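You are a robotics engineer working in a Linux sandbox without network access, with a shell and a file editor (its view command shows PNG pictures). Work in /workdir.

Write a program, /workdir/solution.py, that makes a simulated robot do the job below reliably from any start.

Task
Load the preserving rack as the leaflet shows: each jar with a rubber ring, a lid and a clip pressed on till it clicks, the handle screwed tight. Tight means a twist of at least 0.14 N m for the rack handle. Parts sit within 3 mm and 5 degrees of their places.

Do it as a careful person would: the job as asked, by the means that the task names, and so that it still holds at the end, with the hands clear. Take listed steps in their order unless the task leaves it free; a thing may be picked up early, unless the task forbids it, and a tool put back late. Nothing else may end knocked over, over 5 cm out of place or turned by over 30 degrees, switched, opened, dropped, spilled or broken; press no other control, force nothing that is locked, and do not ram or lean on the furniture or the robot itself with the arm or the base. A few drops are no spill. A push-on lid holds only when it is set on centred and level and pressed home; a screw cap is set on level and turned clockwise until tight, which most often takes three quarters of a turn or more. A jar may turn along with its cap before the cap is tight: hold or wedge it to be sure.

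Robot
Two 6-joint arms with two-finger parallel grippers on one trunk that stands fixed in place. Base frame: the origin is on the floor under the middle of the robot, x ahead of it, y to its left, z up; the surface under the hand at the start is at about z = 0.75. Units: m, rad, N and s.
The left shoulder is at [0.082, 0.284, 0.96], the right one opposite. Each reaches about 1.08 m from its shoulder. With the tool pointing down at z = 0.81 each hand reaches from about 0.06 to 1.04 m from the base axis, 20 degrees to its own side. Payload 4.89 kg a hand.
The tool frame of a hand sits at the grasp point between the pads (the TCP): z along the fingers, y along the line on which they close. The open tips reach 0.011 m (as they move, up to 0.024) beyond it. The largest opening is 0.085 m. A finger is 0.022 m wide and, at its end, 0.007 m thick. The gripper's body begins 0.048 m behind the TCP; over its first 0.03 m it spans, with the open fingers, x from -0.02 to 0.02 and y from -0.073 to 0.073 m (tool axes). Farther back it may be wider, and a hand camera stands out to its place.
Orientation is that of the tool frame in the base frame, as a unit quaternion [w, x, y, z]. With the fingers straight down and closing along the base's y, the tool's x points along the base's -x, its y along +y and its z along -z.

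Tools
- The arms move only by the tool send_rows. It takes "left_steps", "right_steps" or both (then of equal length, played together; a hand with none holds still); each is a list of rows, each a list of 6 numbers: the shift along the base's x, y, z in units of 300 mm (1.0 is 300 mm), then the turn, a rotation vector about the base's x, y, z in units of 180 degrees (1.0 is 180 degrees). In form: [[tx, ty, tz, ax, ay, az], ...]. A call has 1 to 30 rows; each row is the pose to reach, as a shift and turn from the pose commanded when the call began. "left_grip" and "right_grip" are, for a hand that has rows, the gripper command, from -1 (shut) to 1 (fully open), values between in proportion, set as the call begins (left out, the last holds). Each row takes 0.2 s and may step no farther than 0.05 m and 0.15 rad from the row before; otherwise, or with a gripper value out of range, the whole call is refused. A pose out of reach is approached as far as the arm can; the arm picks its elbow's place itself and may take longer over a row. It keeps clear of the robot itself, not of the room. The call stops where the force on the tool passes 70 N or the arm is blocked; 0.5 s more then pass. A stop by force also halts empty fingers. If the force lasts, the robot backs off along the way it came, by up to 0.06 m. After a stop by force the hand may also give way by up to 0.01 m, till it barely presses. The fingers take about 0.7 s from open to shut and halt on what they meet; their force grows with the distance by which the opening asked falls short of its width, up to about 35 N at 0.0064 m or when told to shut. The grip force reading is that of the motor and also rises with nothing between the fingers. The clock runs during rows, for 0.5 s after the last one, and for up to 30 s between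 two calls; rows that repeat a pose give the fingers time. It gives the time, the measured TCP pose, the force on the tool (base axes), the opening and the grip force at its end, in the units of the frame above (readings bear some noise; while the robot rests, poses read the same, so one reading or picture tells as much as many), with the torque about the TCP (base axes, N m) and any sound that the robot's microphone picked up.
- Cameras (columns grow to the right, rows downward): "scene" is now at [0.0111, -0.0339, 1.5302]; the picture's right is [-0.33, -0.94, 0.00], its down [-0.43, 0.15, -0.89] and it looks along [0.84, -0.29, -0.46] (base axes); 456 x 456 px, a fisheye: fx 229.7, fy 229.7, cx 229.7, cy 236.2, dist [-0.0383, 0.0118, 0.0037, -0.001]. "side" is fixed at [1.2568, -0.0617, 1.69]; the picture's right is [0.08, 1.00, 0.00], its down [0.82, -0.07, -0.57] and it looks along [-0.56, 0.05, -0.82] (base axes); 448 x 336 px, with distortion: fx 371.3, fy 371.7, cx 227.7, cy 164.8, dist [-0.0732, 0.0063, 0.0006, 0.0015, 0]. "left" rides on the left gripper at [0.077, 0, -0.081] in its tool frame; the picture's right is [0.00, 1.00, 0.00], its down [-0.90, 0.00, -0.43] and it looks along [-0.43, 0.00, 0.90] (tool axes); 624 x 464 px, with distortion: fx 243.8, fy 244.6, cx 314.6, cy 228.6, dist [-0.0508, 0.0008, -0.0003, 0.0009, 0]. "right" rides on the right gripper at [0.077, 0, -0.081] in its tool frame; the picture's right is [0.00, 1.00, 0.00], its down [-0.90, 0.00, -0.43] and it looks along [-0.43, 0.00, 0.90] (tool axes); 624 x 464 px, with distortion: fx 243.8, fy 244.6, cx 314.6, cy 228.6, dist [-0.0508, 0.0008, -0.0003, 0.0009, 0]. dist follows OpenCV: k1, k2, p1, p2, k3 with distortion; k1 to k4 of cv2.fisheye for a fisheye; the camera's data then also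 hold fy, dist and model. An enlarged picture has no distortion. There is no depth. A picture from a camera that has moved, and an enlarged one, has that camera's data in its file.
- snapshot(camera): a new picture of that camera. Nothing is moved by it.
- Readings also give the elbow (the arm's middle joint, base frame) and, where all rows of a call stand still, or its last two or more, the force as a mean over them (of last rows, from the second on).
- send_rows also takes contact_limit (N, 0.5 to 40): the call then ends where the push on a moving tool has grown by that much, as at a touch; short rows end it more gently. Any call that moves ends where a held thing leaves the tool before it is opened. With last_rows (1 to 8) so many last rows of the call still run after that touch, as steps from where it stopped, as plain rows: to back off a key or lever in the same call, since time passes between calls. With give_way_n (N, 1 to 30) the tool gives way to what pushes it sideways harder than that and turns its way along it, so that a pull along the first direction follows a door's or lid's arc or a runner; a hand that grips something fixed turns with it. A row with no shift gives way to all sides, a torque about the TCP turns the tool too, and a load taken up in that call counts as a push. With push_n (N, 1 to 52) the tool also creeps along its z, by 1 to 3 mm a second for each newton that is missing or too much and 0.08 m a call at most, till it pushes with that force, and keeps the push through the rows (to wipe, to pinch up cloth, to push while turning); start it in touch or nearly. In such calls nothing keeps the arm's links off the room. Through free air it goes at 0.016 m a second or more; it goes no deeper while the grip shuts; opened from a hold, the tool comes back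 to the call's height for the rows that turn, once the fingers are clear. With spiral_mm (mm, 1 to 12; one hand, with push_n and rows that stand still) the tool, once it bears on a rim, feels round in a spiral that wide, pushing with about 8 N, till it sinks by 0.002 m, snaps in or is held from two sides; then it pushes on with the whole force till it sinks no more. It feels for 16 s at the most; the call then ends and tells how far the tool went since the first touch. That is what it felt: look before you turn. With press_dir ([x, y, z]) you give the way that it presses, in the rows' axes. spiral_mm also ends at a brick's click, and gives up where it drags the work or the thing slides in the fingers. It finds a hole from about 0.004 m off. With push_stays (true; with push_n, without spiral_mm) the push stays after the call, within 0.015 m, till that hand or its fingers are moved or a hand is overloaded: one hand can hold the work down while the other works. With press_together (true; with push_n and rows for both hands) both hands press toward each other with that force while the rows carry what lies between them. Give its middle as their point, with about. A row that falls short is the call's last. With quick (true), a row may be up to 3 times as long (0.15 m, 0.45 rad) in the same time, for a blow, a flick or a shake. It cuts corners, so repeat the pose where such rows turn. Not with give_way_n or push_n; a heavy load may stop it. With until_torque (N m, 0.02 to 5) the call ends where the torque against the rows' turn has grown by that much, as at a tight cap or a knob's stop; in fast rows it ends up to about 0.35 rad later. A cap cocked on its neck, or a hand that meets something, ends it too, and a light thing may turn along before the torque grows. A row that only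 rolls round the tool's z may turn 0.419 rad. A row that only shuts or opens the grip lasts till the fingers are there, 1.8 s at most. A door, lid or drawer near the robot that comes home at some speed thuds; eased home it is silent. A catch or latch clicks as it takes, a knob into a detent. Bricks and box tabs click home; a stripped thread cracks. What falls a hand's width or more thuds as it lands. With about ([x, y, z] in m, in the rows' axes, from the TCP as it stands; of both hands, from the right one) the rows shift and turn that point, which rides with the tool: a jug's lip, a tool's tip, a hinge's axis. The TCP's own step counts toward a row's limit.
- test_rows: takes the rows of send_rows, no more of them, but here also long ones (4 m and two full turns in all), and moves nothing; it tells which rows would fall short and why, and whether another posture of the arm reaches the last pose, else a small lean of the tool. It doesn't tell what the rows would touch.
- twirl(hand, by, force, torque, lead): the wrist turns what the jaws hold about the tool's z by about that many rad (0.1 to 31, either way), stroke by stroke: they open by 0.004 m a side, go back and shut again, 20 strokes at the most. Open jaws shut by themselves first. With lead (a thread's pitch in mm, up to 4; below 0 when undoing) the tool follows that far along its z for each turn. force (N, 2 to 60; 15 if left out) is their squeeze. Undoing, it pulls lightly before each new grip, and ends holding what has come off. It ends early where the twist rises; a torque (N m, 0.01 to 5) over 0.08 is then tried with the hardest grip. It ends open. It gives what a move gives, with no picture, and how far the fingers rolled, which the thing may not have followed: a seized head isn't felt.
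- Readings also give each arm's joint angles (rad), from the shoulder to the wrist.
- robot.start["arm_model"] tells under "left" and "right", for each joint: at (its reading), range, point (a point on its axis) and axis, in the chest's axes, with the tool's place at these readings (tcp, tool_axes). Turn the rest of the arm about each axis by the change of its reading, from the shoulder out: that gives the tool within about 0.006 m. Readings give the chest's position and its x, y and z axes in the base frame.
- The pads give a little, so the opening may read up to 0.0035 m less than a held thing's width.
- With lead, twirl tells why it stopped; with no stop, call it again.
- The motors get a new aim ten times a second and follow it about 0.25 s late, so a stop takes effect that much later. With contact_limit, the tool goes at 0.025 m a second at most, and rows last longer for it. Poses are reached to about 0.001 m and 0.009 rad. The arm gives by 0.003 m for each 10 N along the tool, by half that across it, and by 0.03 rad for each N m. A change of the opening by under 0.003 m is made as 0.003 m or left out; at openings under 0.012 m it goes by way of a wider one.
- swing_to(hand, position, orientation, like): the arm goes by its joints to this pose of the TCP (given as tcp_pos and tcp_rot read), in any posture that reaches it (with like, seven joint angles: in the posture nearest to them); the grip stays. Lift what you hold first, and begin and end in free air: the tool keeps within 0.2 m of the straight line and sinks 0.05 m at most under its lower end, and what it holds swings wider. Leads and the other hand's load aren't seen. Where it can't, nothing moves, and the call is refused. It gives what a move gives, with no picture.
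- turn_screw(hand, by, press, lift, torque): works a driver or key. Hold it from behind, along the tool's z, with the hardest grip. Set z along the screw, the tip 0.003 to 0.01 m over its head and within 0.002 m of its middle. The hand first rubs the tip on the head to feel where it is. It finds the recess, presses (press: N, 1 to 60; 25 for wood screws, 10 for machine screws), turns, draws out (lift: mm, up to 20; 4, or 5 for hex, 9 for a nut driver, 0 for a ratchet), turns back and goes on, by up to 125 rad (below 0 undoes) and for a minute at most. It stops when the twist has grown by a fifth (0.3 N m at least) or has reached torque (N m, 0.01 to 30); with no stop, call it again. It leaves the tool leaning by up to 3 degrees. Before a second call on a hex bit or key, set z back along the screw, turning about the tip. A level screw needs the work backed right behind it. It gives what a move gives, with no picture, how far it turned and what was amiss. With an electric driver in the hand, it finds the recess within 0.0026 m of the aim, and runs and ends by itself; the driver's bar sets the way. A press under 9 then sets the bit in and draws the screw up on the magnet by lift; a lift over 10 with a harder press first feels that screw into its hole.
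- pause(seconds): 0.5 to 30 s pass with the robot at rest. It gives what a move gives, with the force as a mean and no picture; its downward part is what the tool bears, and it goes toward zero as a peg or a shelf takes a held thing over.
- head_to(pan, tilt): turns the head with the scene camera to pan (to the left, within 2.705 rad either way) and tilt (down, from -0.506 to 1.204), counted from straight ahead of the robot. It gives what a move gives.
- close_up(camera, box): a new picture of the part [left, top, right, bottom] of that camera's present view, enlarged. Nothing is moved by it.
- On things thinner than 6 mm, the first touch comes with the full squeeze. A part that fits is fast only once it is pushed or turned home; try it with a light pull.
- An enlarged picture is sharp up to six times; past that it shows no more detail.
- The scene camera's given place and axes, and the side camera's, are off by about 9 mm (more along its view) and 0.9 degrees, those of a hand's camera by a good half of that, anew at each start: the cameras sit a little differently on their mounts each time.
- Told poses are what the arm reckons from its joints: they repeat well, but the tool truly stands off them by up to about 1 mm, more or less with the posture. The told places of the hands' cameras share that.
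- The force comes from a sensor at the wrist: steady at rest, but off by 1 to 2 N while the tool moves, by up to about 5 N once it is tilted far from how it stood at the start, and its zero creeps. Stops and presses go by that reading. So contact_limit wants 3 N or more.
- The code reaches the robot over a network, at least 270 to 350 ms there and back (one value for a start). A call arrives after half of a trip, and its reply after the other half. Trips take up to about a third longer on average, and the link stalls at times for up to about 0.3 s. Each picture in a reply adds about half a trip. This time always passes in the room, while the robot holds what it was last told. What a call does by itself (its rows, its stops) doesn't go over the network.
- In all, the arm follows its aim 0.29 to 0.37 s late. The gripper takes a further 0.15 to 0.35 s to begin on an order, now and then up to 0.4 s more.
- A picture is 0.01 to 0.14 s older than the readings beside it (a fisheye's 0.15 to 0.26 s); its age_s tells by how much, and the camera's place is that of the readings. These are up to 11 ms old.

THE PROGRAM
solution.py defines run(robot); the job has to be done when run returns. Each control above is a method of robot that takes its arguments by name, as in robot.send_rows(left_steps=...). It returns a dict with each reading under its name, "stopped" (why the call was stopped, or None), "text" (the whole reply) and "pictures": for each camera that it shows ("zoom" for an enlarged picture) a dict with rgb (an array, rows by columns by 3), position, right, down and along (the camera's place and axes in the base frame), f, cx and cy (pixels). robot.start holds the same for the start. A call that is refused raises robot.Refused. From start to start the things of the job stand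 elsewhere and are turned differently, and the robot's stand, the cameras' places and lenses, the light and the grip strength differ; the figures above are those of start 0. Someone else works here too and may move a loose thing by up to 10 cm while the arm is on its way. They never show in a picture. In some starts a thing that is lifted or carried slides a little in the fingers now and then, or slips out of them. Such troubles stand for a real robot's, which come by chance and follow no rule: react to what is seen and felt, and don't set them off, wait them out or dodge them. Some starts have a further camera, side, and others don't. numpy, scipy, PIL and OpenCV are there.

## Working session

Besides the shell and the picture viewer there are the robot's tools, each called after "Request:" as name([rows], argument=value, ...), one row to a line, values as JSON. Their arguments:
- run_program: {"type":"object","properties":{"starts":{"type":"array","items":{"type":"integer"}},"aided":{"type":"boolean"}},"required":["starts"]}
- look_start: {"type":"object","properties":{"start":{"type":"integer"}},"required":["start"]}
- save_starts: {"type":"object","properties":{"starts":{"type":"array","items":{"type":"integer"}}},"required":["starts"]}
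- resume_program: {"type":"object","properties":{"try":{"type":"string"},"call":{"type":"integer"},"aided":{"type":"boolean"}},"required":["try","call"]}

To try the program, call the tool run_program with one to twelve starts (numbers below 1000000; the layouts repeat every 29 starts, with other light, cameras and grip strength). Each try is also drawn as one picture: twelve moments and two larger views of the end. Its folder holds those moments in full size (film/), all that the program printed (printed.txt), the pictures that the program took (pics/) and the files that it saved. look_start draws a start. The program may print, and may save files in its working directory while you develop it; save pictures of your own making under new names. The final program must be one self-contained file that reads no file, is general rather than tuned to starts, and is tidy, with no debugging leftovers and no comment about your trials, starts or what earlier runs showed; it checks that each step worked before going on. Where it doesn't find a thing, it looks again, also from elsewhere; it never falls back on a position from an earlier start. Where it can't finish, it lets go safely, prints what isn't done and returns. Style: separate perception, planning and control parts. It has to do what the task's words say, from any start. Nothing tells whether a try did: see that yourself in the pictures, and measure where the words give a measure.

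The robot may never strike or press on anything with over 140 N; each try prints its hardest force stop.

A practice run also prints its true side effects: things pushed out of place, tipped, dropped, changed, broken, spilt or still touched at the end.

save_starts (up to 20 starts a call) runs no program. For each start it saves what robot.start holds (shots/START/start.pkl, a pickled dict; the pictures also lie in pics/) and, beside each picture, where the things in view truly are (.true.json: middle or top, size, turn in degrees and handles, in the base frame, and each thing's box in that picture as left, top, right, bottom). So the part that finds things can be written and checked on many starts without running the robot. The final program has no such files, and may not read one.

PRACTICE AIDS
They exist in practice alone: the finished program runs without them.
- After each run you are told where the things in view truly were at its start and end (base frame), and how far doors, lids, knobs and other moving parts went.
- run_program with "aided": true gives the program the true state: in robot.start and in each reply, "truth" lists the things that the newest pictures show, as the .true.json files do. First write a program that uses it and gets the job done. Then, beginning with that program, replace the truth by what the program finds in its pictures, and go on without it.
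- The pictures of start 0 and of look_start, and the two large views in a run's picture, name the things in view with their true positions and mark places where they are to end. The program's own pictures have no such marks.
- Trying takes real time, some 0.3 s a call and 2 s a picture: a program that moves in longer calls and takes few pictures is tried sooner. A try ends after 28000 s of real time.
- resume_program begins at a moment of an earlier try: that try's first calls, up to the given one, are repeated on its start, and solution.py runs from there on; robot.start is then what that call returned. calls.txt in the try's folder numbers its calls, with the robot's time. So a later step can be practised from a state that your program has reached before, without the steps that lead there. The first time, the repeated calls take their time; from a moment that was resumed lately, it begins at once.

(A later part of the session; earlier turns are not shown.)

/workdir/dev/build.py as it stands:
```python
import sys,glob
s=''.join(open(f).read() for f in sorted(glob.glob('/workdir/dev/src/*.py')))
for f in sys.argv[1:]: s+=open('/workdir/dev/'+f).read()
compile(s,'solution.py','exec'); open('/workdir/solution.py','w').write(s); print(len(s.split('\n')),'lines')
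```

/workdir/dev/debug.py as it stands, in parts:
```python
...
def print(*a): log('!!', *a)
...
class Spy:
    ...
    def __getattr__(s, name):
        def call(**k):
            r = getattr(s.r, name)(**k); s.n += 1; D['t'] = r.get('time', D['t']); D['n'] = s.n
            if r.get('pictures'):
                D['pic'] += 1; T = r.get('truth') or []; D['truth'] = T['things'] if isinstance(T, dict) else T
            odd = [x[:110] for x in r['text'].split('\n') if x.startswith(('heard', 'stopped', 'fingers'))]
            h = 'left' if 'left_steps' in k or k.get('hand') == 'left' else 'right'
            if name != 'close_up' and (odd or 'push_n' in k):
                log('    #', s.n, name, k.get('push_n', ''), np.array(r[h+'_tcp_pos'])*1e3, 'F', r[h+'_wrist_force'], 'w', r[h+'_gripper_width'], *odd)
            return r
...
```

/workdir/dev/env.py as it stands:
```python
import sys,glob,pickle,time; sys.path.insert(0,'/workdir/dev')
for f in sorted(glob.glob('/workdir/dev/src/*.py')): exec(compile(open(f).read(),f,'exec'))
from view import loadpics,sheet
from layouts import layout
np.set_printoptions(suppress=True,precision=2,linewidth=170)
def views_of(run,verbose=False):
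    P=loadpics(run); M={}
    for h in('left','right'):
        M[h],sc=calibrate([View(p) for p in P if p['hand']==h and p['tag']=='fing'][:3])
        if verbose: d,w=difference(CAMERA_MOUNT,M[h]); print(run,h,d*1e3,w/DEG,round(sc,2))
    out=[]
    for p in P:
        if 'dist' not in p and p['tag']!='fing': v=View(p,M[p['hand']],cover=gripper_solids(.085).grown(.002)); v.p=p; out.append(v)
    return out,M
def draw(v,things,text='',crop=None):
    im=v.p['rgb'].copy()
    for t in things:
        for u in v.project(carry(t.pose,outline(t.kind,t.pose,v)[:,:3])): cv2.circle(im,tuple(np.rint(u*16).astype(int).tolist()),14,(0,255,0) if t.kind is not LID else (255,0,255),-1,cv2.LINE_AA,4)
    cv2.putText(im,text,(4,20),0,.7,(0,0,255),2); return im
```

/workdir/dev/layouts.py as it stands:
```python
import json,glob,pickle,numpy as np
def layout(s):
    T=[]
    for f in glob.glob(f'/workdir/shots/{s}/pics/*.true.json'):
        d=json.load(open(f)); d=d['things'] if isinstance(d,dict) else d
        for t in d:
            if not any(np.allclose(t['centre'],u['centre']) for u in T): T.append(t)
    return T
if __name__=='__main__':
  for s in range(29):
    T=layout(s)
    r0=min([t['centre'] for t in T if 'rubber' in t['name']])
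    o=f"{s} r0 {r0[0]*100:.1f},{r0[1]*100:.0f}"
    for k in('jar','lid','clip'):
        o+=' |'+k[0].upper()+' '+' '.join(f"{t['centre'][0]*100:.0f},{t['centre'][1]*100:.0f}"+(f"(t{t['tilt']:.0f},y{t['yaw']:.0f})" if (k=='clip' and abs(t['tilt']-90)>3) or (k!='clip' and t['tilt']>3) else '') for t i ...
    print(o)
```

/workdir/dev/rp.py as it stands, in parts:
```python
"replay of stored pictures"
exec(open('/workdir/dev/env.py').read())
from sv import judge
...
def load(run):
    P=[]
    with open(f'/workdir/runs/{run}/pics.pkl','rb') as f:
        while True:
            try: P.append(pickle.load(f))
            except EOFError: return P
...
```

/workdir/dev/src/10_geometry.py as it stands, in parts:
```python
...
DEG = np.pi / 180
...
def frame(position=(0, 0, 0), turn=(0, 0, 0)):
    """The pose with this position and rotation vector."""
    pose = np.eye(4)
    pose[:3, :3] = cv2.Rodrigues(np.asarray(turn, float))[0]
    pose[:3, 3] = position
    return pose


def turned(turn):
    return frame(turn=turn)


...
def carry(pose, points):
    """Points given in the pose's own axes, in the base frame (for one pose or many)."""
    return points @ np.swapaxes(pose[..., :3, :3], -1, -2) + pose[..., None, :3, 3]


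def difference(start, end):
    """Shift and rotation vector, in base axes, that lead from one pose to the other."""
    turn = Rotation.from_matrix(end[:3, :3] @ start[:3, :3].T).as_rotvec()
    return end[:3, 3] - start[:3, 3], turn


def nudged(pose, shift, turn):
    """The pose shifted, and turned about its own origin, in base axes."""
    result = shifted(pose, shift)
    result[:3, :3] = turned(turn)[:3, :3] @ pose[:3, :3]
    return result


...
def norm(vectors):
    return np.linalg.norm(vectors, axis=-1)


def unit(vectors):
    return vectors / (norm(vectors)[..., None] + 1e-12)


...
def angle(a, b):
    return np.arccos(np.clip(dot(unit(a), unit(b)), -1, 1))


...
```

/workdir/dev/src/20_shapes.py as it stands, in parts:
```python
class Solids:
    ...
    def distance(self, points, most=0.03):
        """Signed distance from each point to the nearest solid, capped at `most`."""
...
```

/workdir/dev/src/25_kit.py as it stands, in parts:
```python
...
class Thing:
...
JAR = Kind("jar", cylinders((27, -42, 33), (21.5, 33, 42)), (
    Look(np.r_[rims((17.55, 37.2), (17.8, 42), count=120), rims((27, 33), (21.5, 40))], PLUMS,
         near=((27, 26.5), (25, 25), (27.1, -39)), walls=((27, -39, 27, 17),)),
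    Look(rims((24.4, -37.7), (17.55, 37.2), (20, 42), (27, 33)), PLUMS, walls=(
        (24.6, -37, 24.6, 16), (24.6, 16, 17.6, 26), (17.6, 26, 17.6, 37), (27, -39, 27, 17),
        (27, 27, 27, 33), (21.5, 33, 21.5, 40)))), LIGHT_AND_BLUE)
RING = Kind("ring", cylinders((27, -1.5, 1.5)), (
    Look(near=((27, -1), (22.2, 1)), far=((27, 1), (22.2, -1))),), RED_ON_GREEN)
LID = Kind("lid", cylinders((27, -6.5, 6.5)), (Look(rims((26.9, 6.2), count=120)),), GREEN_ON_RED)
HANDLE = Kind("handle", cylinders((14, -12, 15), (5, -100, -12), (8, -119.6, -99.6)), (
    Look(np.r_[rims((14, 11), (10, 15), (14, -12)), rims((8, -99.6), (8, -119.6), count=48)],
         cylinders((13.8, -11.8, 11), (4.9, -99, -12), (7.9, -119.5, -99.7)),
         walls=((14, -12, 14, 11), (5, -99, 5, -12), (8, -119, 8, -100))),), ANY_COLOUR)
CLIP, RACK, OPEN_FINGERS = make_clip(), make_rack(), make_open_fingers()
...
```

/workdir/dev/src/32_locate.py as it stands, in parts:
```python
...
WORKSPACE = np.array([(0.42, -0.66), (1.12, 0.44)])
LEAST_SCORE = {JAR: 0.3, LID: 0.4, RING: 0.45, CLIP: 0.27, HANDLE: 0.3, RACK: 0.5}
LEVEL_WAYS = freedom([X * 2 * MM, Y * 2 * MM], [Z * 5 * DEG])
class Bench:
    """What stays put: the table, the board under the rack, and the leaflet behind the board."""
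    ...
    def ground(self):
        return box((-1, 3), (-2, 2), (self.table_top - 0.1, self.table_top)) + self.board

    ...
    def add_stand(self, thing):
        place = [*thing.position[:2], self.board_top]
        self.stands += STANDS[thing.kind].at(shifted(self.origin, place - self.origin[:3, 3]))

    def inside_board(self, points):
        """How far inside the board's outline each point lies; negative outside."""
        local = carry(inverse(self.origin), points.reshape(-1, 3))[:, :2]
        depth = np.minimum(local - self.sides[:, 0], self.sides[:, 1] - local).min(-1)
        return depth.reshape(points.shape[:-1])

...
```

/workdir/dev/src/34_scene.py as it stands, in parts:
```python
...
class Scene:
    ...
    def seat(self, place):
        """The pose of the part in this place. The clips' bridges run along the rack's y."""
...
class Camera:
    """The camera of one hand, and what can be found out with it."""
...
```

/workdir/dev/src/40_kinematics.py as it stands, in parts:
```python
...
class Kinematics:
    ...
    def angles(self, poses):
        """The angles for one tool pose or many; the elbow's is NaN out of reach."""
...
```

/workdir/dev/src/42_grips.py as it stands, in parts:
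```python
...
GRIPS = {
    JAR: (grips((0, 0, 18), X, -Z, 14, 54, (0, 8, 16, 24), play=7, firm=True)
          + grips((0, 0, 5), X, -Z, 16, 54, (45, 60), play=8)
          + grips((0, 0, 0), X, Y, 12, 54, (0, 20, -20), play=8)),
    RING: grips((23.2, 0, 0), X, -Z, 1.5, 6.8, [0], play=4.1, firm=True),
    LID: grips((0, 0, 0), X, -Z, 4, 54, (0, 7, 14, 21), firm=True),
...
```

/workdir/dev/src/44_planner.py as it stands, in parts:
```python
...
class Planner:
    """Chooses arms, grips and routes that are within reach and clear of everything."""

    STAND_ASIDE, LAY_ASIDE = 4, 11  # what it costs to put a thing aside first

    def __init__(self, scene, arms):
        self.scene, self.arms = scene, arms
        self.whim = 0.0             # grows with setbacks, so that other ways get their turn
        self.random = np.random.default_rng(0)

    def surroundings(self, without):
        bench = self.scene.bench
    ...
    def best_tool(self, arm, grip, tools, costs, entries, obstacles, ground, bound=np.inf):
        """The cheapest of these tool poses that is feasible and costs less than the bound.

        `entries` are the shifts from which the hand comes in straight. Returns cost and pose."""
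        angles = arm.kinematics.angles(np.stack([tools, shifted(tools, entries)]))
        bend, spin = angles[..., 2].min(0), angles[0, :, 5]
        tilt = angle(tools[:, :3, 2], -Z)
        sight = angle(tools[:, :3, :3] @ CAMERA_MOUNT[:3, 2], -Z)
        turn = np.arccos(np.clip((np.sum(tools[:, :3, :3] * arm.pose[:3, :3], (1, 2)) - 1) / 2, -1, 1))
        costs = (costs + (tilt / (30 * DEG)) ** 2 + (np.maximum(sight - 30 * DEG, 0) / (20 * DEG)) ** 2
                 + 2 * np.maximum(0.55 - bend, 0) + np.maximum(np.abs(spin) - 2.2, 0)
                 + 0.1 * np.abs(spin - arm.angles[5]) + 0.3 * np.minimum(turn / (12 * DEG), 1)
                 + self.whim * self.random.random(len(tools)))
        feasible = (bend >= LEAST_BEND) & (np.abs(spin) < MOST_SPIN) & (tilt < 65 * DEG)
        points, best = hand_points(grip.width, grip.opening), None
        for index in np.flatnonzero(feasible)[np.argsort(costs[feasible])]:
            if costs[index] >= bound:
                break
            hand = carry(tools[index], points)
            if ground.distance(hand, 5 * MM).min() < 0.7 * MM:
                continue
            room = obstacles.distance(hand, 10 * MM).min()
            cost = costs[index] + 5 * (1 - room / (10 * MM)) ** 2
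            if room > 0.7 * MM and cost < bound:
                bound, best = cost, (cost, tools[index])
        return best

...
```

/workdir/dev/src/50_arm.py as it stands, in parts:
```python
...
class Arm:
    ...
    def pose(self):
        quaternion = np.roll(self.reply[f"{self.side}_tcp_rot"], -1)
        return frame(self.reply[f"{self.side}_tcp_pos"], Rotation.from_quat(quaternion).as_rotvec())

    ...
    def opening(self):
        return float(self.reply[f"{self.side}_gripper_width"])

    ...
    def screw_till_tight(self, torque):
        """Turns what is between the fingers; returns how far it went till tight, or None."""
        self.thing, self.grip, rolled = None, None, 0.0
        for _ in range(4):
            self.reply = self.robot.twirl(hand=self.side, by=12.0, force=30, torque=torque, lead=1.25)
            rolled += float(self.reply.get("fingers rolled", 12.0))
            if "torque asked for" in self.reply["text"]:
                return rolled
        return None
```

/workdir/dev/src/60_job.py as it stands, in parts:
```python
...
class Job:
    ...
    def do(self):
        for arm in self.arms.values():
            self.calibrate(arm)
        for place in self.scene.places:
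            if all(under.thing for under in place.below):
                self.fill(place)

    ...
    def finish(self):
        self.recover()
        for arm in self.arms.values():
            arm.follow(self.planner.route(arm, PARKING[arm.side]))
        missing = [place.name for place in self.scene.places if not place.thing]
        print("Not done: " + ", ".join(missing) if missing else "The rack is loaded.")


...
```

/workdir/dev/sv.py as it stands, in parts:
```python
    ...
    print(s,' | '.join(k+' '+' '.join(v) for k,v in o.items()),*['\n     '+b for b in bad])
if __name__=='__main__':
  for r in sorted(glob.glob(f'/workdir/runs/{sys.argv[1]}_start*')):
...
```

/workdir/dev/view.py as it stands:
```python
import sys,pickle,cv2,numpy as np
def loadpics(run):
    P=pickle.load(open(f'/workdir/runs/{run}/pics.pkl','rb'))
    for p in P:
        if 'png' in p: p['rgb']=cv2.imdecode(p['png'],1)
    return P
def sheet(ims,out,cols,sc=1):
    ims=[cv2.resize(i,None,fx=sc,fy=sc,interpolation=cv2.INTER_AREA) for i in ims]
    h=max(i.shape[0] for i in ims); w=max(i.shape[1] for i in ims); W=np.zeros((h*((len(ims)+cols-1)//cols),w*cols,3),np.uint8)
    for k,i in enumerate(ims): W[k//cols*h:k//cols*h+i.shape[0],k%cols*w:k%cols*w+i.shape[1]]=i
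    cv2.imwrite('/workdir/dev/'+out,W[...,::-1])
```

View /workdir/start0/pics/000_side.png

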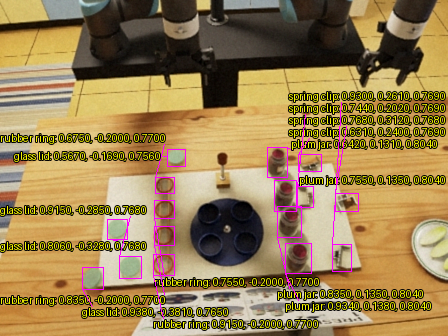

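```bash
cd /workdir/dev; sed -i 's/LEAST_SCORE = {JAR: 0.3, LID: 0.4, RING: 0.45, CLIP: 0.27/LEAST_SCORE = {JAR: 0.3, LID: 0.52, RING: 0.45, CLIP: 0.37/' src/32_locate.py
cat > simplan.py <<'E'
"the job on true layouts with a fake robot: tests planning only"
exec(open('/workdir/dev/env.py').read())
import traceback
def true_scene(s,sc):
    T=layout(s); r0=np.array(min(t['centre'] for t in T if 'rubber' in t['name']))
    rack=np.array([r0[0]+.155,r0[1]+.17,.767]); sc.rack=Thing(RACK,frame(rack),1); b=sc.bench=Bench(sc.rack.pose); b.sides=np.array([(-.2,.13),(-.339,.339)])
    sc.things.append(Thing(HANDLE,frame((r0[0],rack[1],.882)),1)); b.add_stand(sc.things[-1])
    for t in T:
        k=dict(plum=JAR,rubber=RING,glass=LID,spring=CLIP)[t['name'].split()[0]]; c=np.array(t['centre']); tilt=t['tilt']*DEG
        pose=frame(c,Z*t['yaw']*DEG)
        if k is LID and tilt>DEG:
            e=1e-3; g=np.array([b.inside_board(c+e*a)-b.inside_board(c) for a in(X,Y,0*Z)]); pose=frame(c,unit(np.cross(g,Z))*tilt)
        elif k is CLIP and t['tilt']>3:
            pose=pose@turned(X*90*DEG)
            if abs(t['tilt']-90)>3:
                c2=[pose@turned(a*d*DEG) for a in(X,Z) for d in range(-30,31,2)]; pose=min(c2,key=lambda p:abs(b.ground.distance(carry(p,k.points)).min()))
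        elif k is JAR and t['tilt']>45: pose=pose@turned(X*90*DEG)
        sc.things.append(Thing(k,pose,.7))
        if k is RING: b.add_stand(sc.things[-1])
class Fake:
    class Refused(Exception): pass
    def __init__(s,n): s.start=pickle.load(open(f'/workdir/shots/{n}/start.pkl','rb')); s.r=dict(s.start); s.t=0; s.n=0
    def send_rows(s,**k):
        h='left' if 'left_steps' in k else 'right'; rows=np.array(k[h+'_steps']); assert len(rows)<=30
        P=frame(s.r[h+'_tcp_pos'],Rotation.from_quat(np.roll(s.r[h+'_tcp_rot'],-1)).as_rotvec()); Q=[P]+[nudged(P,r[:3]*.3,r[3:]*np.pi) for r in rows]
        for a,b in zip(Q,Q[1:]):
            d,w=difference(a,b); assert norm(d)<.05 and norm(w)<.15,(d,w)
        an=s.job.arms[h].kinematics.angles(np.array(Q)); assert an[:,2].min()>.1 and np.abs(an[:,5]).max()<3.05,an
        s.r=dict(s.r); s.r[h+'_tcp_pos']=Q[-1][:3,3]; s.r[h+'_tcp_rot']=np.roll(Rotation.from_matrix(Q[-1][:3,:3]).as_quat(),1); s.r['text']='snap'
        if h+'_grip' in k: s.r[h+'_gripper_width']=max((k[h+'_grip']+1)/2*.085,s.w if k[h+'_grip']==-1 else 0)
        s.t+=len(rows)*.2+.85; s.n+=1; return s.r
    def twirl(s,**k): return dict(s.r,text='torque asked for')
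def survey(s,sc,z):
    if sc.rack is None: true_scene(N,sc); s.robot.all=list(sc.things)
    sc.things=list(s.robot.all)
Camera.calibrate=lambda s:True; Camera.survey=survey; Camera.find_again=Camera.find_held=Camera.find_landmark=lambda *a:True
Camera.find_seated=lambda s,p,sc:Thing(p.kind,sc.seat(p),.8)
_take=Job.take
def take(s,m):
    m.arm.robot.w=m.grip.width; OUT.append(f"{m.thing.kind.name[0].upper()}{m.arm.side[0]}{GRIPS[m.thing.kind].index(m.grip)}t{angle(m.tool[:3,2],-Z)/DEG:.0f}"); _take(s,m)
Job.take=take
_lu=Job.line_up
def lu(s,arm,goal):
    r=_lu(s,arm,goal); OUT[-1]+=f">{'' if goal.place else 'A' if goal.costs[0]<8 else 'LAY'}{angle(r[:3,2],-Z)/DEG:.0f}"; return r
Job.line_up=lu
if __name__=='__main__':
  for N in map(int,sys.argv[1:]):
    f=Fake(N); f.job=Job(f); OUT=[]; t0=time.process_time()
    try: f.job.do(); f.job.finish()
    except Exception: traceback.print_exc(limit=-4)
    print(N,' '.join(OUT),f'T{f.t:.0f} n{f.n} cpu{time.process_time()-t0:.0f}',flush=True)
E
export OMP_NUM_THREADS=1; timeout 550 python3 simplan.py 3 5 2>&1 | cut -c1-600 | tail -40
```

```text
Not done: clip 4
3 Jr1t0>0 Jr0t0>0 Jl0t0>0 Jl3t8>8 Rr1t0>0 Rr0t0>0 Rr1t0>0 Rr1t0>0 Lr3t7>7 Lr3t7>7 Lr0t0>0 Lr3t10>7 Cl9t64>26 Cl12t30>A60 Cr0t0>0 Cl12t30>A60 Cl1t0>0 Cl24t0>LAY0 Cl16t0>LAY0 Cl16t0>LAY0 Cl16t0>LAY0 Cl16t0>LAY0 Cl16t0>LAY0 Cl16t0>LAY0 Cl16t0>LAY0 Cl16t0>LAY0 Cl16t0>LAY0 Cl16t0>LAY0 Cl16t0>LAY0 Cl16t0>LAY0 Cl16t0>LAY0 Hr0t0>0 T879 n453 cpu18
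Not done: clip 4
5 Jl4t16>16 Jr3t8>8 Jl1t0>0 Jl4t16>16 Rl0t0>6 Rr1t0>2 Rr1t0>0 Rr1t0>0 Lr5t4>14 Lr5t14>14 Ll1t0>0 Lr4t11>14 Cl5t14>14 Cl12t30>A60 Cr3t8>8 Cl12t30>A60 Cl1t0>0 Cl17t0>LAY0 Cl17t0>LAY0 Cl17t0>LAY0 Cl17t0>LAY0 Cl17t0>LAY0 Cl17t0>LAY0 Cl17t0>LAY0 Cl17t0>LAY0 Cl17t0>LAY0 Cl17t0>LAY0 Cl17t0>LAY0 Cl17t0>LAY0 Cl17t0>LAY0 Cl17t0>LAY0 Hr1t0>2 T912 n459 cpu16
```

```bash
cd /workdir/dev; sed -i 's/STAND_ASIDE, LAY_ASIDE = 4, 11 /STAND_ASIDE, LAY_ASIDE = 4, 18 /; s/(tilt < 65 \* DEG)/(tilt < 62 * DEG)/' src/44_planner.py
export OMP_NUM_THREADS=1; (timeout 570 python3 simplan.py $(seq 0 14) > /tmp/p1.txt 2>&1 &  timeout 570 python3 simplan.py $(seq 15 28) > /tmp/p2.txt 2>&1; wait); cat /tmp/p1.txt /tmp/p2.txt | grep -v 'is loaded' | sed -E 's/ [JRLH][lr][0-9]t0>0//g' | cut -c1-330
```

```text
0 Jl2t8>8 Jl3t8>8 Lr3t7>7 Lr3t7>7 Lr3t7>7 Lr3t13>7 Cl12t30>A60 Cl3t8>8 Cl12t30>A60 Cr0t0>0 Cl12t33>A60 Cl0t0>0 Cl12t30>A60 Cl0t0>0 T662 n314 cpu7
1 Jr3t8>8 Jl3t8>8 Jl10t33>A60 Lr3t7>7 Lr3t7>7 Cr12t30>A60 Cr3t8>8 Cl12t30>A60 Cr0t0>0 Cl25t0>LAY0 Cr12t30>A60 Cr0t0>0 Cl18t20>LAY20 Cl12t30>A60 Cr0t0>0 T763 n357 cpu9
2 Jl3t8>8 Cr9t36>26 Cr12t30>A60 Cr0t0>0 Cl12t30>A60 Cl0t0>0 Cl13t36>A60 Cr0t0>0 T621 n301 cpu6
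3 Jl3t8>8 Lr3t7>7 Lr3t7>7 Lr3t10>7 Cr12t30>A60 Cr3t8>8 Cl12t30>A60 Cr0t0>0 Cl12t30>A60 Cl0t0>0 Cl24t0>LAY0 Cl12t30>A60 Cr0t0>0 T686 n328 cpu10
Not done: clip 4
4 Jr5t16>16 Jr6t24>24 Jl5t16>16 Jl10t30>A60 Rr1t0>4 Lr5t9>14 Lr3t7>7 Lr3t7>7 Lr3t7>7 Cl6t20>20 Cl12t30>A60 Cr3t8>8 Cl12t30>A60 Cr1t0>0 Cl25t0>LAY0 Cl17t0>LAY0 Cl17t0>LAY0 Cl17t0>LAY0 Cl17t0>LAY0 Cl17t0>LAY0 Cl17t0>LAY0 Cl17t0>LAY0 Cl17t0>LAY0 Cl17t0>LAY0 Cl17t0>LAY0 Cl17t0>LAY0 Cl17t0>LAY0 Cl17t0>LAY0 T942 n474 cpu15
5 Jl4t16>16 Jr3t8>8 Jl4t16>16 Rl0t0>6 Rr1t0>2 Lr5t4>14 Lr5t14>14 Lr4t11>14 Cl5t14>14 Cl12t30>A60 Cr3t8>8 Cl12t30>A60 Cl1t0>0 Cl21t45>A45 Cl3t8>8 Hr1t0>2 T658 n305 cpu6
6 Jr6t24>24 Cr12t30>A60 Cr1t0>0 Cl12t30>A60 Cr0t0>0 Cl12t37>A60 Cr0t0>0 Cr30t2>LAY20 Cl12t30>A60 Cr1t0>0 T677 n327 cpu8
7 Jr5t16>16 Jl10t30>A60 Lr3t19>7 Cr12t30>A60 Cr0t0>0 Cl12t30>A60 Cr0t0>0 Cl12t30>A60 Cr1t0>0 Cr12t30>A60 Cr0t0>0 T698 n333 cpu7
8 Jl3t8>8 Jr10t30>A60 Cr12t30>A60 Cr0t0>0 Cr12t30>A60 Cr1t0>0 Cr12t30>A60 Cr0t0>0 Cr11t45>A45 Cr1t0>0 T667 n324 cpu6
9 Jr5t16>16 Jr9t45>A45 Lr1t18>0 Lr3t18>7 Cl12t30>A60 Cr0t0>0 Cl12t30>A60 Cr1t0>0 Cl12t30>A60 Cr0t0>0 Cr12t30>A60 Cr0t0>0 T689 n329 cpu7
10 Jl3t8>8 Lr3t7>7 Lr3t7>7 Lr3t7>7 Lr3t13>7 Cr12t30>A60 Cr3t8>8 Cr12t30>A60 Cr0t0>0 Cl12t30>A60 Cl0t0>0 Cl18t20>LAY20 Cl12t30>A60 Cr1t0>0 T680 n326 cpu6
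11 Jr4t16>16 Jr2t8>8 Jl5t16>16 Rr1t0>4 Lr5t6>14 Lr3t7>7 Lr3t7>7 Lr3t14>7 Cl12t30>A60 Cr5t14>14 Cr22t52>A60 Cr3t8>8 Cl17t0>LAY0 Cl12t30>A60 Cr1t0>0 Cl31t20>LAY20 Cl12t30>A60 Cr0t0>0 T739 n345 cpu8
12 Jl3t8>8 Lr3t7>7 Lr3t7>7 Lr3t13>7 Lr6t10>21 Cr12t30>A60 Cr3t8>8 Cl22t30>A60 Cr0t0>0 Cl12t30>A60 Cl1t0>0 Cl18t20>LAY20 Cl12t30>A60 Cr0t0>0 T696 n328 cpu7
13 Jl3t8>8 Lr3t7>7 Lr3t7>7 Lr3t17>7 Cr12t30>A60 Cr3t8>8 Cl22t30>A60 Cr0t0>0 Cl22t30>A60 Cl0t0>0 Cl29t0>LAY0 Cl12t30>A60 Cr0t0>0 T683 n326 cpu8
14 Jl3t8>8 Lr3t7>7 Lr3t7>7 Lr3t14>7 Lr3t15>7 Cr12t30>A60 Cr3t8>8 Cl12t30>A60 Cr0t0>0 Cl12t30>A60 Cl0t0>0 Cl17t0>LAY0 Cr12t30>A60 Cr0t0>0 T687 n326 cpu7
15 Jl6t24>24 Jr3t8>8 Jl5t16>16 Rr1t0>4 Lr4t14>14 Lr4t14>14 Cl12t30>A60 Cr5t14>14 Cr12t30>A60 Cr3t8>8 Cl12t30>A60 Cl3t8>8 Cl17t0>LAY0 Cr22t30>A60 Cr0t0>0 T693 n327 cpu8
16 Jr3t8>8 Lr3t18>7 Cr12t30>A60 Cr1t0>0 Cr12t30>A60 Cr0t0>0 Cl12t30>A60 Cr0t0>0 Cl12t30>A60 Cr0t0>0 T639 n313 cpu7
17 Jl3t8>8 Lr3t14>7 Cl6t20>20 Cl12t30>A60 Cr0t0>0 Cl22t30>A60 Cl0t0>0 Cl17t0>LAY0 Cr12t30>A60 Cr0t0>0 T672 n318 cpu7
18 Jr5t16>16 Lr3t13>7 Cr12t30>A60 Cr0t0>0 Cr12t30>A60 Cr1t0>0 Cl22t30>A60 Cr0t0>0 Cr12t42>A60 Cr0t0>0 T625 n309 cpu7
19 Jr3t8>8 Jr3t8>8 Jl3t8>8 Jl6t24>24 Lr5t4>14 Lr3t7>7 Lr3t7>7 Lr3t7>7 Cl12t30>A60 Cr3t8>8 Cr12t30>A60 Cr3t8>8 Cl22t30>A60 Cr0t0>0 Cl17t0>LAY0 Cr12t30>A60 Cr0t0>0 T714 n336 cpu8
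20 Jr3t8>8 Jr3t8>8 Jr3t8>8 Jr6t24>24 Lr3t7>7 Lr3t12>7 Lr3t16>7 Lr3t18>7 Cr12t30>A60 Cr3t8>8 Cr12t32>A60 Cr3t8>8 Cr10t45>A45 Cr0t0>0 Cl32t20>LAY20 Cl12t30>A60 Cr0t0>0 T667 n321 cpu7
lid 4: no lid is in sight and within reach
lid 4: no lid is in sight and within reach
lid 4: no lid is in sight and within reach
lid 4: no lid is in sight and within reach
lid 4: no lid is in sight and within reach
lid 4: no lid is in sight and within reach
lid 4: no lid is in sight and within reach
Not done: lid 4, clip 4
21 Jl6t24>24 Jr3t8>8 Jl5t16>16 Rr1t0>4 Lr4t14>14 Lr4t14>14 Cl12t30>A60 Cr5t14>14 Cl22t30>A60 Cr3t8>8 Cr22t30>A60 Cr0t0>0 T708 n308 cpu7
22 Jr3t8>8 Cl12t30>A60 Cr1t0>0 Cl12t30>A60 Cr1t0>0 Cl16t0>LAY0 Cl12t30>A60 Cr0t0>0 Cl18t20>LAY20 Cl12t30>A60 Cr0t0>0 T719 n345 cpu7
23 Jl2t8>8 Jl4t16>16 Jl2t8>8 Jl10t30>A60 Lr4t0>14 Lr4t14>14 Lr3t15>7 Lr3t12>7 Cl3t8>8 Cl12t14>A60 Cr0t0>0 Cl12t30>A60 Cl0t0>0 Cl12t30>A60 Cl1t0>0 T652 n313 cpu6
clip 4: no clip is in sight and within reach
clip 4: no clip is in sight and within reach
clip 4: no clip is in sight and within reach
clip 4: no clip is in sight and within reach
clip 4: no clip is in sight and within reach
clip 4: no clip is in sight and within reach
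clip 4: no clip is in sight and within reach
Not done: clip 4
24 Jr3t8>8 Jr3t8>8 Jr3t8>8 Jl5t16>16 Lr5t3>14 Lr3t7>7 Lr3t7>7 Lr3t16>7 Cl12t30>A60 Cr3t8>8 Cr11t45>A45 Cr3t8>8 Cl17t0>LAY0 Cr12t30>A60 Cr1t0>0 T764 n335 cpu8
25 Jr4t16>16 Cr12t30>A60 Cr0t0>0 Cl12t30>A60 Cr0t0>0 Cr26t25>LAY25 Cr12t30>A60 Cr0t0>0 Cl19t20>LAY20 Cl12t30>A60 Cr0t0>0 T709 n340 cpu9
26 Jl2t8>8 Lr3t7>7 Lr3t7>7 Lr3t7>7 Lr3t7>7 Cl3t8>8 Cl12t30>A60 Cr0t0>0 Cl12t30>A60 Cl0t0>0 Cl21t45>A45 Cl0t0>0 T627 n300 cpu6
27 Jl3t8>8 Lr2t8>7 Lr2t19>7 Cl12t30>A60 Cr1t0>0 Cr12t44>A60 Cr0t0>0 Cl17t0>LAY0 Cl12t30>A60 Cl0t0>0 Cl30t2>LAY20 Cr12t30>A60 Cr0t0>0 T724 n345 cpu8
28 Jl2t8>8 Jl3t8>8 Lr3t7>7 Lr3t7>7 Lr3t7>7 Lr3t15>7 Cl12t30>A60 Cl3t8>8 Cl12t30>A60 Cr0t0>0 Cl12t30>A60 Cl0t0>0 Cl12t30>A60 Cl0t0>0 T669 n316 cpu7
```

```bash
cd /workdir/dev; python3 build.py debug.py
```

```text
1700 lines
```

Request:
run_program(starts=[3], aided=true)

```text
start 3: the program ran to its end; ended at 5639 s after 3245 calls; force stops 0; side effects: none; picture: runs/013_start3/film.png
truly, at the start (base frame, m): plum jar middle [0.579, 0.038, 0.792], turned -101.0 degrees; rubber ring middle [0.675, -0.25, 0.77], turned -90.0 degrees; glass lid middle [0.636, -0.354, 0.768], turned 156.0 degrees; plum jar middle [0.755, 0.085, 0.804], turned -90.0 degrees; rubber ring middle [0.755, -0.25, 0.77], turned -90.0 degrees; glass lid middle [0.75, -0.365, 0.768], turned 82.0 degrees; plum jar middle [0.835, 0.085, 0.804], turned -90.0 degrees; rubber ring middle [0.835, -0.25, 0.77], turned -90.0 degrees; glass lid middle [0.868, -0.351, 0.768], turned -4.0 degrees; plum jar middle [0.932, 0.13, 0.804], turned -56.0 degrees; rubber ring middle [0.915, -0.25, 0.77], turned -90.0 degrees; glass lid middle [0.953, -0.425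, 0.764], turned -115.0 degrees; spring clip middle [0.663, -0.14, 0.769], turned -152.0 degrees; spring clip middle [0.827, 0.234, 0.769], turned -67.0 degrees; spring clip middle [0.737, 0.209, 0.769], turned -169.0 degrees; spring clip middle [0.948, 0.242, 0.769], turned -177.0 degrees
truly, at the end (base frame, m): plum jar middle [0.876, -0.034, 0.809], turned -102.0 degrees; rubber ring middle [0.876, -0.033, 0.843], turned -89.0 degrees; glass lid middle [0.875, -0.034, 0.851], turned 151.0 degrees; plum jar middle [0.876, -0.125, 0.809], turned -91.0 degrees; rubber ring middle [0.785, -0.126, 0.843], turned -87.0 degrees; glass lid middle [0.785, -0.034, 0.851], turned 76.0 degrees; plum jar middle [0.785, -0.126, 0.809], turned -89.0 degrees; rubber ring middle [0.786, -0.034, 0.843], turned -98.0 degrees; glass lid middle [0.876, -0.126, 0.851], turned -8.0 degrees; plum jar middle [0.785, -0.034, 0.809], turned -55.0 degrees; rubber ring middle [0.876, -0.126, 0.843], turned -88.0 degrees; glass lid middle [0.785, -0.126, 0.851], turned 42.0 degrees; spring clip middle [0.663, -0.14, 0.769], turned -152.0 degrees; spring clip middle [0.876, -0.034, 0.853], turned -90.0 degrees; spring clip middle [0.557, 0.059, 0.757], turned 91.0 degrees; spring clip middle [0.876, -0.125, 0.853], turned 91.0 degrees
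missing ['lid 3', 'lid 4', 'clip 1', 'clip 2', 'clip 3', 'clip 4', 'handle'] cpu 1401
```

```bash
cd /workdir/runs/013_start3; wc log.txt; ls -la . | head -20; du -sh .; head -150 log.txt | cut -c1-170
```

```text
 1057 13079 78740 log.txt
total 186900
drwxr-xr-x  4 agent agent      4096 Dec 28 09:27 .
drwxr-xr-x 35 agent agent      4096 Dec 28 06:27 ..
-rw-r--r--  1 agent agent     73968 Jan  1  1970 calls.txt
drwxr-xr-x  2 agent agent      4096 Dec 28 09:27 film
-rw-r--r--  1 agent agent   1259714 Jan  1  1970 film.png
-rw-r--r--  1 agent agent     78740 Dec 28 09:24 log.txt
drwxr-xr-x  2 agent agent    135168 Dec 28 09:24 pics
-rw-r--r--  1 agent agent 189714634 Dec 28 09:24 pics.pkl
-rw-r--r--  1 agent agent        86 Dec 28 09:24 printed.txt
-rw-r--r--  1 agent agent     81831 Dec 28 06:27 solution.py
850M	.
   2.4 calib left True d[ 2.1 -2.  -6.8] r0.5
   8.4 calib right True d[-2.1  0.5  3.9] r0.2
  15.2 survey p29 cpu9 [-200.  129. -500.  500.] 
          jar (578.5,39.0,792.0) t0 s0.80 
          jar (755.0,85.5,804.0) t0 s0.75 
          jar (835.5,83.6,804.0) t0 s0.45 
          handle (674.4,-79.6,881.6) t0 s0.68 
          ring (674.1,-249.6,770.5) t0 s0.91 
          ring (754.1,-249.9,770.5) t0 s0.90 
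          ring (834.2,-250.0,770.5) t0 s0.89 
          ring (914.2,-250.2,770.5) t0 s0.89 
          clip (662.5,-139.2,769.0) t90 s0.68
  40.1 survey p64 cpu19 [-199.  130. -339.  500.] 
          lid (867.5,-350.8,768.5) t0 s0.83 
          lid (635.5,-353.3,768.5) t0 s0.89 
          lid (749.6,-364.5,768.5) t0 s0.87 
          lid (950.9,-424.3,766.1) t12 s0.80
  86.6 survey p80 cpu16 [-198.  133. -339.  339.] 
          jar (934.6,130.4,804.0) t0 s0.63 
          clip (950.2,243.3,769.0) t90 s0.60 
          clip (828.6,235.0,769.0) t90 s0.52 
          clip (738.6,209.2,769.0) t90 s0.56
 120.4   again p81 True jar (578.7,37.8,792.0) t0 s0.69 d[ 0.2 -1.1  0. ] r0.0 err[-0.3 -0.2  0. ] tt0
 120.4 MOVE jar 1 #89 right grip 1 (578.7,37.8,816.4) t0 y180 to place c-0.1
 129.1   feel (578.7,37.8,816.4) t0 y180 short -0.1 False 0.3N off [-0.1  0.1]
 132.9   hold True 53.1
 135.0     # 95 send_rows  [578.1  37.9 851.8] F [0.1, 1.4, 1.6] w 0.0422 stopped in row 4 (right hand): the held thing left the tool; the commanded pose is now the measu
 135.0 !! jar 1: the right arm was stopped on its way
 140.8 survey p105 cpu11 [-201.  129. -339.  339.] 
          jar (580.9,39.0,792.0) t0 s0.85 
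          jar (755.0,85.1,804.0) t0 s0.68 
          jar (836.9,85.9,789.0) t90 s0.31 
          handle (674.6,-80.0,881.6) t0 s0.60 
          ring (674.0,-250.1,770.5) t0 s0.89 
          ring (918.5,-254.1,763.5) t0 s0.87 
          ring (834.2,-250.2,770.5) t0 s0.87 
          ring (754.1,-250.2,770.5) t0 s0.88 
          clip (662.5,-139.7,769.0) t90 s0.50
 168.4 survey p130 cpu16 [-200.  129. -339.  339.] 
          lid (867.2,-350.9,768.5) t0 s0.76 
          lid (635.4,-353.3,768.5) t0 s0.91 
          lid (749.4,-364.6,768.5) t0 s0.84 
          lid (949.4,-423.7,766.5) t12 s0.82
 206.8 survey p146 cpu14 [-198.  133. -339.  339.] 
          jar (935.4,130.2,804.0) t0 s0.60 
          clip (829.6,235.0,769.0) t90 s0.53 
          clip (950.9,243.3,769.0) t90 s0.57 
          clip (739.1,209.3,769.0) t90 s0.55
 238.7   again p147 True jar (580.7,38.4,792.0) t0 s0.69 d[-0.2 -0.6  0. ] r0.0 err[-0.3  0.4  0. ] tt0
 238.7 MOVE jar 1 #168 right grip 1 (580.7,38.4,816.4) t0 y180 to place c-0.1
 247.4   feel (580.7,38.4,816.4) t0 y180 short 0.2 False 0.5N off [0.1 0.3]
 251.4   hold True 53.1
 257.4   held p148 True s0.58 d[-0.7  0.8  0.5] r0.8 err[-1.2  0.7 -0.1] tt0
 257.4   mark p149 True d[-0.1 -0.9 -0.2] r0.0 
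 263.7     # 179 send_rows  [875.9 -34.9 834.1] F [0.0, 0.8, -1.6] w 0.0531 stopped in row 11 (right hand): the force on the tool changed by as much as was asked; the com
 263.7   feel (875.9,-34.8,833.0) t1 y179 short 1.1 True 0.7N off [-0.  -0.1]
 271.1   seated p150 s0.71 d[ 0.8 -0.2  1. ] t0.0 err[-0.1 -0.3  0.8] tt0
 274.6   again p151 True jar (754.4,84.9,804.0) t0 s0.64 d[-0.6 -0.2  0. ] r0.0 err[-0.6 -0.1  0. ] tt0
 274.6 MOVE jar 2 #186 right grip 0 (754.4,84.9,828.4) t0 y180 to place c-0.5
 284.0   feel (754.4,84.9,828.4) t0 y180 short 0.1 False 0.7N off [-0.5 -0.7]
 287.8   hold True 54.1
 293.6   held p152 True s0.59 d[-0.6 -0.3  0.5] r0.7 err[-0.8  0.8  0.7] tt0
 293.6   mark p153 True d[ 0.2  0.4 -0.4] r0.1 
 299.7     # 197 send_rows  [ 875.1 -125.9  833.8] F [-0.5, 1.1, -1.2] w 0.0541 stopped in row 11 (right hand): the force on the tool changed by as much as was asked; the
 299.7   feel (875.0,-126.3,832.6) t0 y180 short 1.2 True 1.4N off [0.1 0.4]
 307.0   seated p154 s0.71 d[0.8 0.2 1.1] t0.0 err[-0.1  0.4  0.5] tt0
 318.1   again p155 True jar (933.7,130.3,804.0) t0 s0.54 d[-1.7  0.1  0. ] r0.0 err[1.7 0.3 0. ] tt0
 318.1 MOVE jar 3 #205 left grip 3 (932.6,130.3,829.7) t8 y180 to place c-0.2
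 327.7   feel (932.6,130.3,829.7) t8 y180 short 0.0 False 0.4N off [ 0.1 -0.4]
 331.8   hold True 53.1
 337.4   held p156 True s0.53 d[-1.1 -0.4  2.1] r0.2 err[ 0.6 -0.2  1.3] tt0
 337.4   mark p157 True d[ 2.4 -0.3  1.2] r0.2 
 343.6     # 216 send_rows  [785.5 -34.4 835.1] F [-0.1, -0.3, -1.0] w 0.0531 stopped in row 11 (left hand): the force on the tool changed by as much as was asked; the co
 343.6   feel (785.2,-33.9,833.5) t8 y180 short 1.6 True 1.3N off [ 0.3 -0.5]
 350.7   seated p158 s0.67 d[ 0.4 -0.1  1.5] t0.0 err[ 0.7 -0.1  2.1] tt0
 359.6   again p159 False jar (836.9,85.9,789.0) t90 s0.31 d[0. 0. 0.] r0.0 err[  1.9   0.9 -15. ] tt0
 359.6 !! jar 4: the jar is no longer where it was
 373.3 survey p181 cpu8 [-200.  129. -145.  339.] 
          jar (834.9,85.8,804.0) t0 s0.61 
          handle (674.0,-79.2,881.6) t0 s0.71 
          ring (672.4,-252.0,764.8) t1 s0.89 
          ring (753.6,-252.2,764.8) t1 s0.88 
          ring (916.0,-252.4,764.8) t0 s0.87 
          ring (834.8,-252.3,764.8) t1 s0.87 
          clip (662.3,-139.0,769.0) t90 s0.73
 395.9 survey p207 cpu18 [-198.  130. -339.  339.] 
          lid (867.3,-350.5,768.5) t0 s0.85 
          lid (749.5,-364.2,768.5) t0 s0.86 
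          lid (635.2,-352.9,768.5) t0 s0.89 
          lid (951.6,-424.0,764.6) t12 s0.84
 436.9 survey p222 cpu14 [-198.  132. -339.  338.] 
          clip (949.7,243.4,769.0) t90 s0.62 
          clip (828.2,235.0,769.0) t90 s0.50 
          clip (737.9,209.2,769.0) t90 s0.56
 461.6   again p223 True jar (836.2,85.8,804.0) t0 s0.72 d[ 1.3 -0.   0. ] r0.0 err[1.2 0.8 0. ] tt0
 461.6 MOVE jar 4 #295 left grip 2 (836.2,86.9,829.7) t8 y-90 to place c-0.3
 470.4   feel (836.2,86.9,829.7) t8 y-90 short -0.1 False 0.6N off [0.7 0.3]
 474.3   hold True 52.5
 479.9   held p224 True s0.70 d[ 1.  -0.8  2.6] r0.7 err[1.3 0.4 1.9] tt0
 479.9   mark p225 False d[0. 0. 0.] r0.0 
 485.9     # 306 send_rows  [ 784.9 -123.5  834.7] F [0.2, 0.2, -1.4] w 0.0525 stopped in row 11 (left hand): the force on the tool changed by as much as was asked; the c
 485.9   feel (785.0,-123.9,832.7) t8 y-89 short 2.0 True 1.2N off [-0.1  0.4]
 492.9   seated p226 s0.84 d[0.1 0.3 1. ] t0.0 err[1.6 0.1 1.7] tt0
 503.4   again p227 True ring (674.8,-249.7,770.5) t0 s0.90 d[2.4 2.3 5.7] r0.8 err[-0.2  0.3  0.5] tt0
 503.4 MOVE ring 1 #314 right grip 1 (674.8,-272.9,793.5) t0 y180 to place c-0.5
 512.7     # 317 send_rows  [ 674.9 -273.2  793.2] F [-0.3, 0.8, 0.5] w 0.0147 stopped in row 18 (right hand): the force on the tool changed by as much as was asked; the 
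 512.7   feel (674.8,-272.9,793.5) t0 y180 short -0.3 True 1.1N off [ 0.1 -0.3]
 515.8   hold True 6.7
 521.4   held p228 True s0.68 d[-0.3  0.4  0. ] r2.6 err[-0.4  0.3  0.2] tt0
 521.4   mark p229 True d[-0.3  0.   0.3] r0.0 err[-0.4 -0.3  1.1] tt0
 527.5     # 325 send_rows  [876.4 -58.5 875.4] F [-0.5, 1.2, 0.3] w 0.0067 stopped in row 10 (right hand): the force on the tool changed by as much as was asked; the com
 527.5   feel (876.6,-58.4,876.1) t1 y-178 short -0.7 True 0.9N off [-0.2 -0.1]
 535.9   seated p230 s0.82 d[ 0.3  0.  -1.6] t0.0 err[-0.1 -0.2  0. ] tt0
 538.9   again p231 True ring (914.2,-249.9,770.5) t0 s0.88 d[-1.8  2.5  5.7] r0.4 err[-0.8  0.1  0.5] tt0
 541.1   again p232 True ring (914.6,-250.1,770.5) t0 s0.89 d[ 0.4 -0.1  0. ] r0.0 err[-0.4 -0.1  0.5] tt0
 541.1 MOVE ring 2 #334 right grip 1 (914.5,-273.3,793.5) t0 y180 to place c-0.7
 549.7   feel (914.5,-273.3,793.5) t0 y180 short -0.5 True 4.1N off [-0.7 -0.1]
 553.1   hold True 6.7
 557.6   held p233 True s0.69 d[-1.3  1.1  1. ] r3.3 err[-0.9  0.4  1.3] tt2
 557.6   mark p234 True d[-0.3 -0.   0.2] r0.0 err[-0.4  0.4  0.7] tt0
 563.6     # 345 send_rows  [ 877.4 -149.4  875.5] F [-0.7, 0.9, 0.3] w 0.0067 stopped in row 10 (right hand): the force on the tool changed by as much as was asked; the 
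 563.6   feel (877.4,-149.7,874.2) t1 y-176 short 1.3 True 0.7N off [-0.   0.3]
 571.2   seated p235 s0.85 d[ 0.2 -0.9 -1.1] t0.0 err[-0.3  0.4  0.1] tt0
 574.0   again p236 True ring (834.5,-250.2,770.5) t0 s0.90 d[-0.3  2.   5.7] r0.7 err[-0.5 -0.2  0.5] tt0
 574.0 MOVE ring 3 #352 right grip 0 (834.6,-227.0,793.5) t0 y180 to place c-0.7
 582.6     # 355 send_rows  [ 835.  -226.5  793.2] F [-0.2, 1.3, 0.5] w 0.0154 stopped in row 18 (right hand): the force on the tool changed by as much as was asked; the 
 582.6   feel (834.6,-227.0,793.5) t0 y180 short -0.3 True 1.2N off [0.4 0.5]
 586.0   hold True 6.7
 590.9   held p237 True s0.61 d[-1.   0.6  1.4] r4.7 err[-1.8  0.5  1.5] tt0
 590.9   mark p238 True d[-1.5 -0.  -1. ] r0.0 err[-0.9 -0.1  1.2] tt0
 593.9   held p239 True s0.59 d[-0.5  0.4  0.6] r3.1 err[-2.2  0.9  1.2] tt4
 593.9   mark p240 True d[-0.1 -0.1 -0.3] r0.0 err[-0.9 -0.2  0.8] tt0
 599.9     # 366 send_rows  [788.1 -11.3 876. ] F [-0.3, 0.9, 0.7] w 0.0067 stopped in row 10 (right hand): the force on the tool changed by as much as was asked; the com
 599.9   feel (787.8,-11.6,873.9) t3 y173 short 2.1 True 0.7N off [0.3 0.3]
 607.4   seated p241 s0.81 d[-0.1  0.5  0.5] t0.0 err[-1.1  0.3  1.9] tt0
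 610.6   again p242 True ring (754.3,-250.1,770.5) t0 s0.90 d[0.8 2.1 5.7] r1.1 err[-0.7 -0.1  0.5] tt0
 612.9   again p243 True ring (754.4,-249.8,770.5) t0 s0.88 d[0.1 0.2 0. ] r0.0 err[-0.6  0.2  0.5] tt0
 612.9 MOVE ring 4 #375 right grip 1 (754.4,-273.0,793.5) t0 y180 to place c-0.8
 622.2     # 378 send_rows  [ 754.7 -272.6  792.9] F [-0.1, 1.0, 0.2] w 0.0147 stopped in row 18 (right hand): the force on the tool changed by as much as was asked; the 
 622.2   feel (754.4,-273.0,793.5) t0 y180 short -0.6 True 0.9N off [0.3 0.4]
 625.6   hold True 6.7
 630.0   held p244 True s0.68 d[-0.6  1.   0.6] r4.2 err[-1.3  0.9  0.8] tt0
 630.0   mark p245 True d[-2.1  0.2 -0.4] r0.0 err[-0.5  0.3  1.3] tt0
 636.0     # 386 send_rows  [ 785.4 -149.1  875.7] F [-0.4, 1.1, 1.0] w 0.0067 stopped in row 10 (right hand): the force on the tool changed by as much as was asked; the 
 636.0   feel (784.9,-149.5,875.5) t2 y-177 short 0.2 True 1.5N off [0.5 0.4]
 643.3   seated p246 s0.79 d[ 0.4 -0.5 -0.1] t0.0 err[-1.1 -0.2  1.7] tt0
 646.9   again p247 True lid (634.8,-353.7,768.5) t0 s0.82 d[-0.4 -0.8  0. ] r0.0 err[-1.2  0.3  0.5] tt0
 646.9 MOVE lid 1 #393 right grip 3 (632.6,-353.7,786.1) t7 y180 to place c-0.5
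 655.6   feel (632.6,-353.7,786.1) t7 y180 short -0.4 False 1.0N off [-0.7 -0.3]
 659.6   hold True 53.8
```

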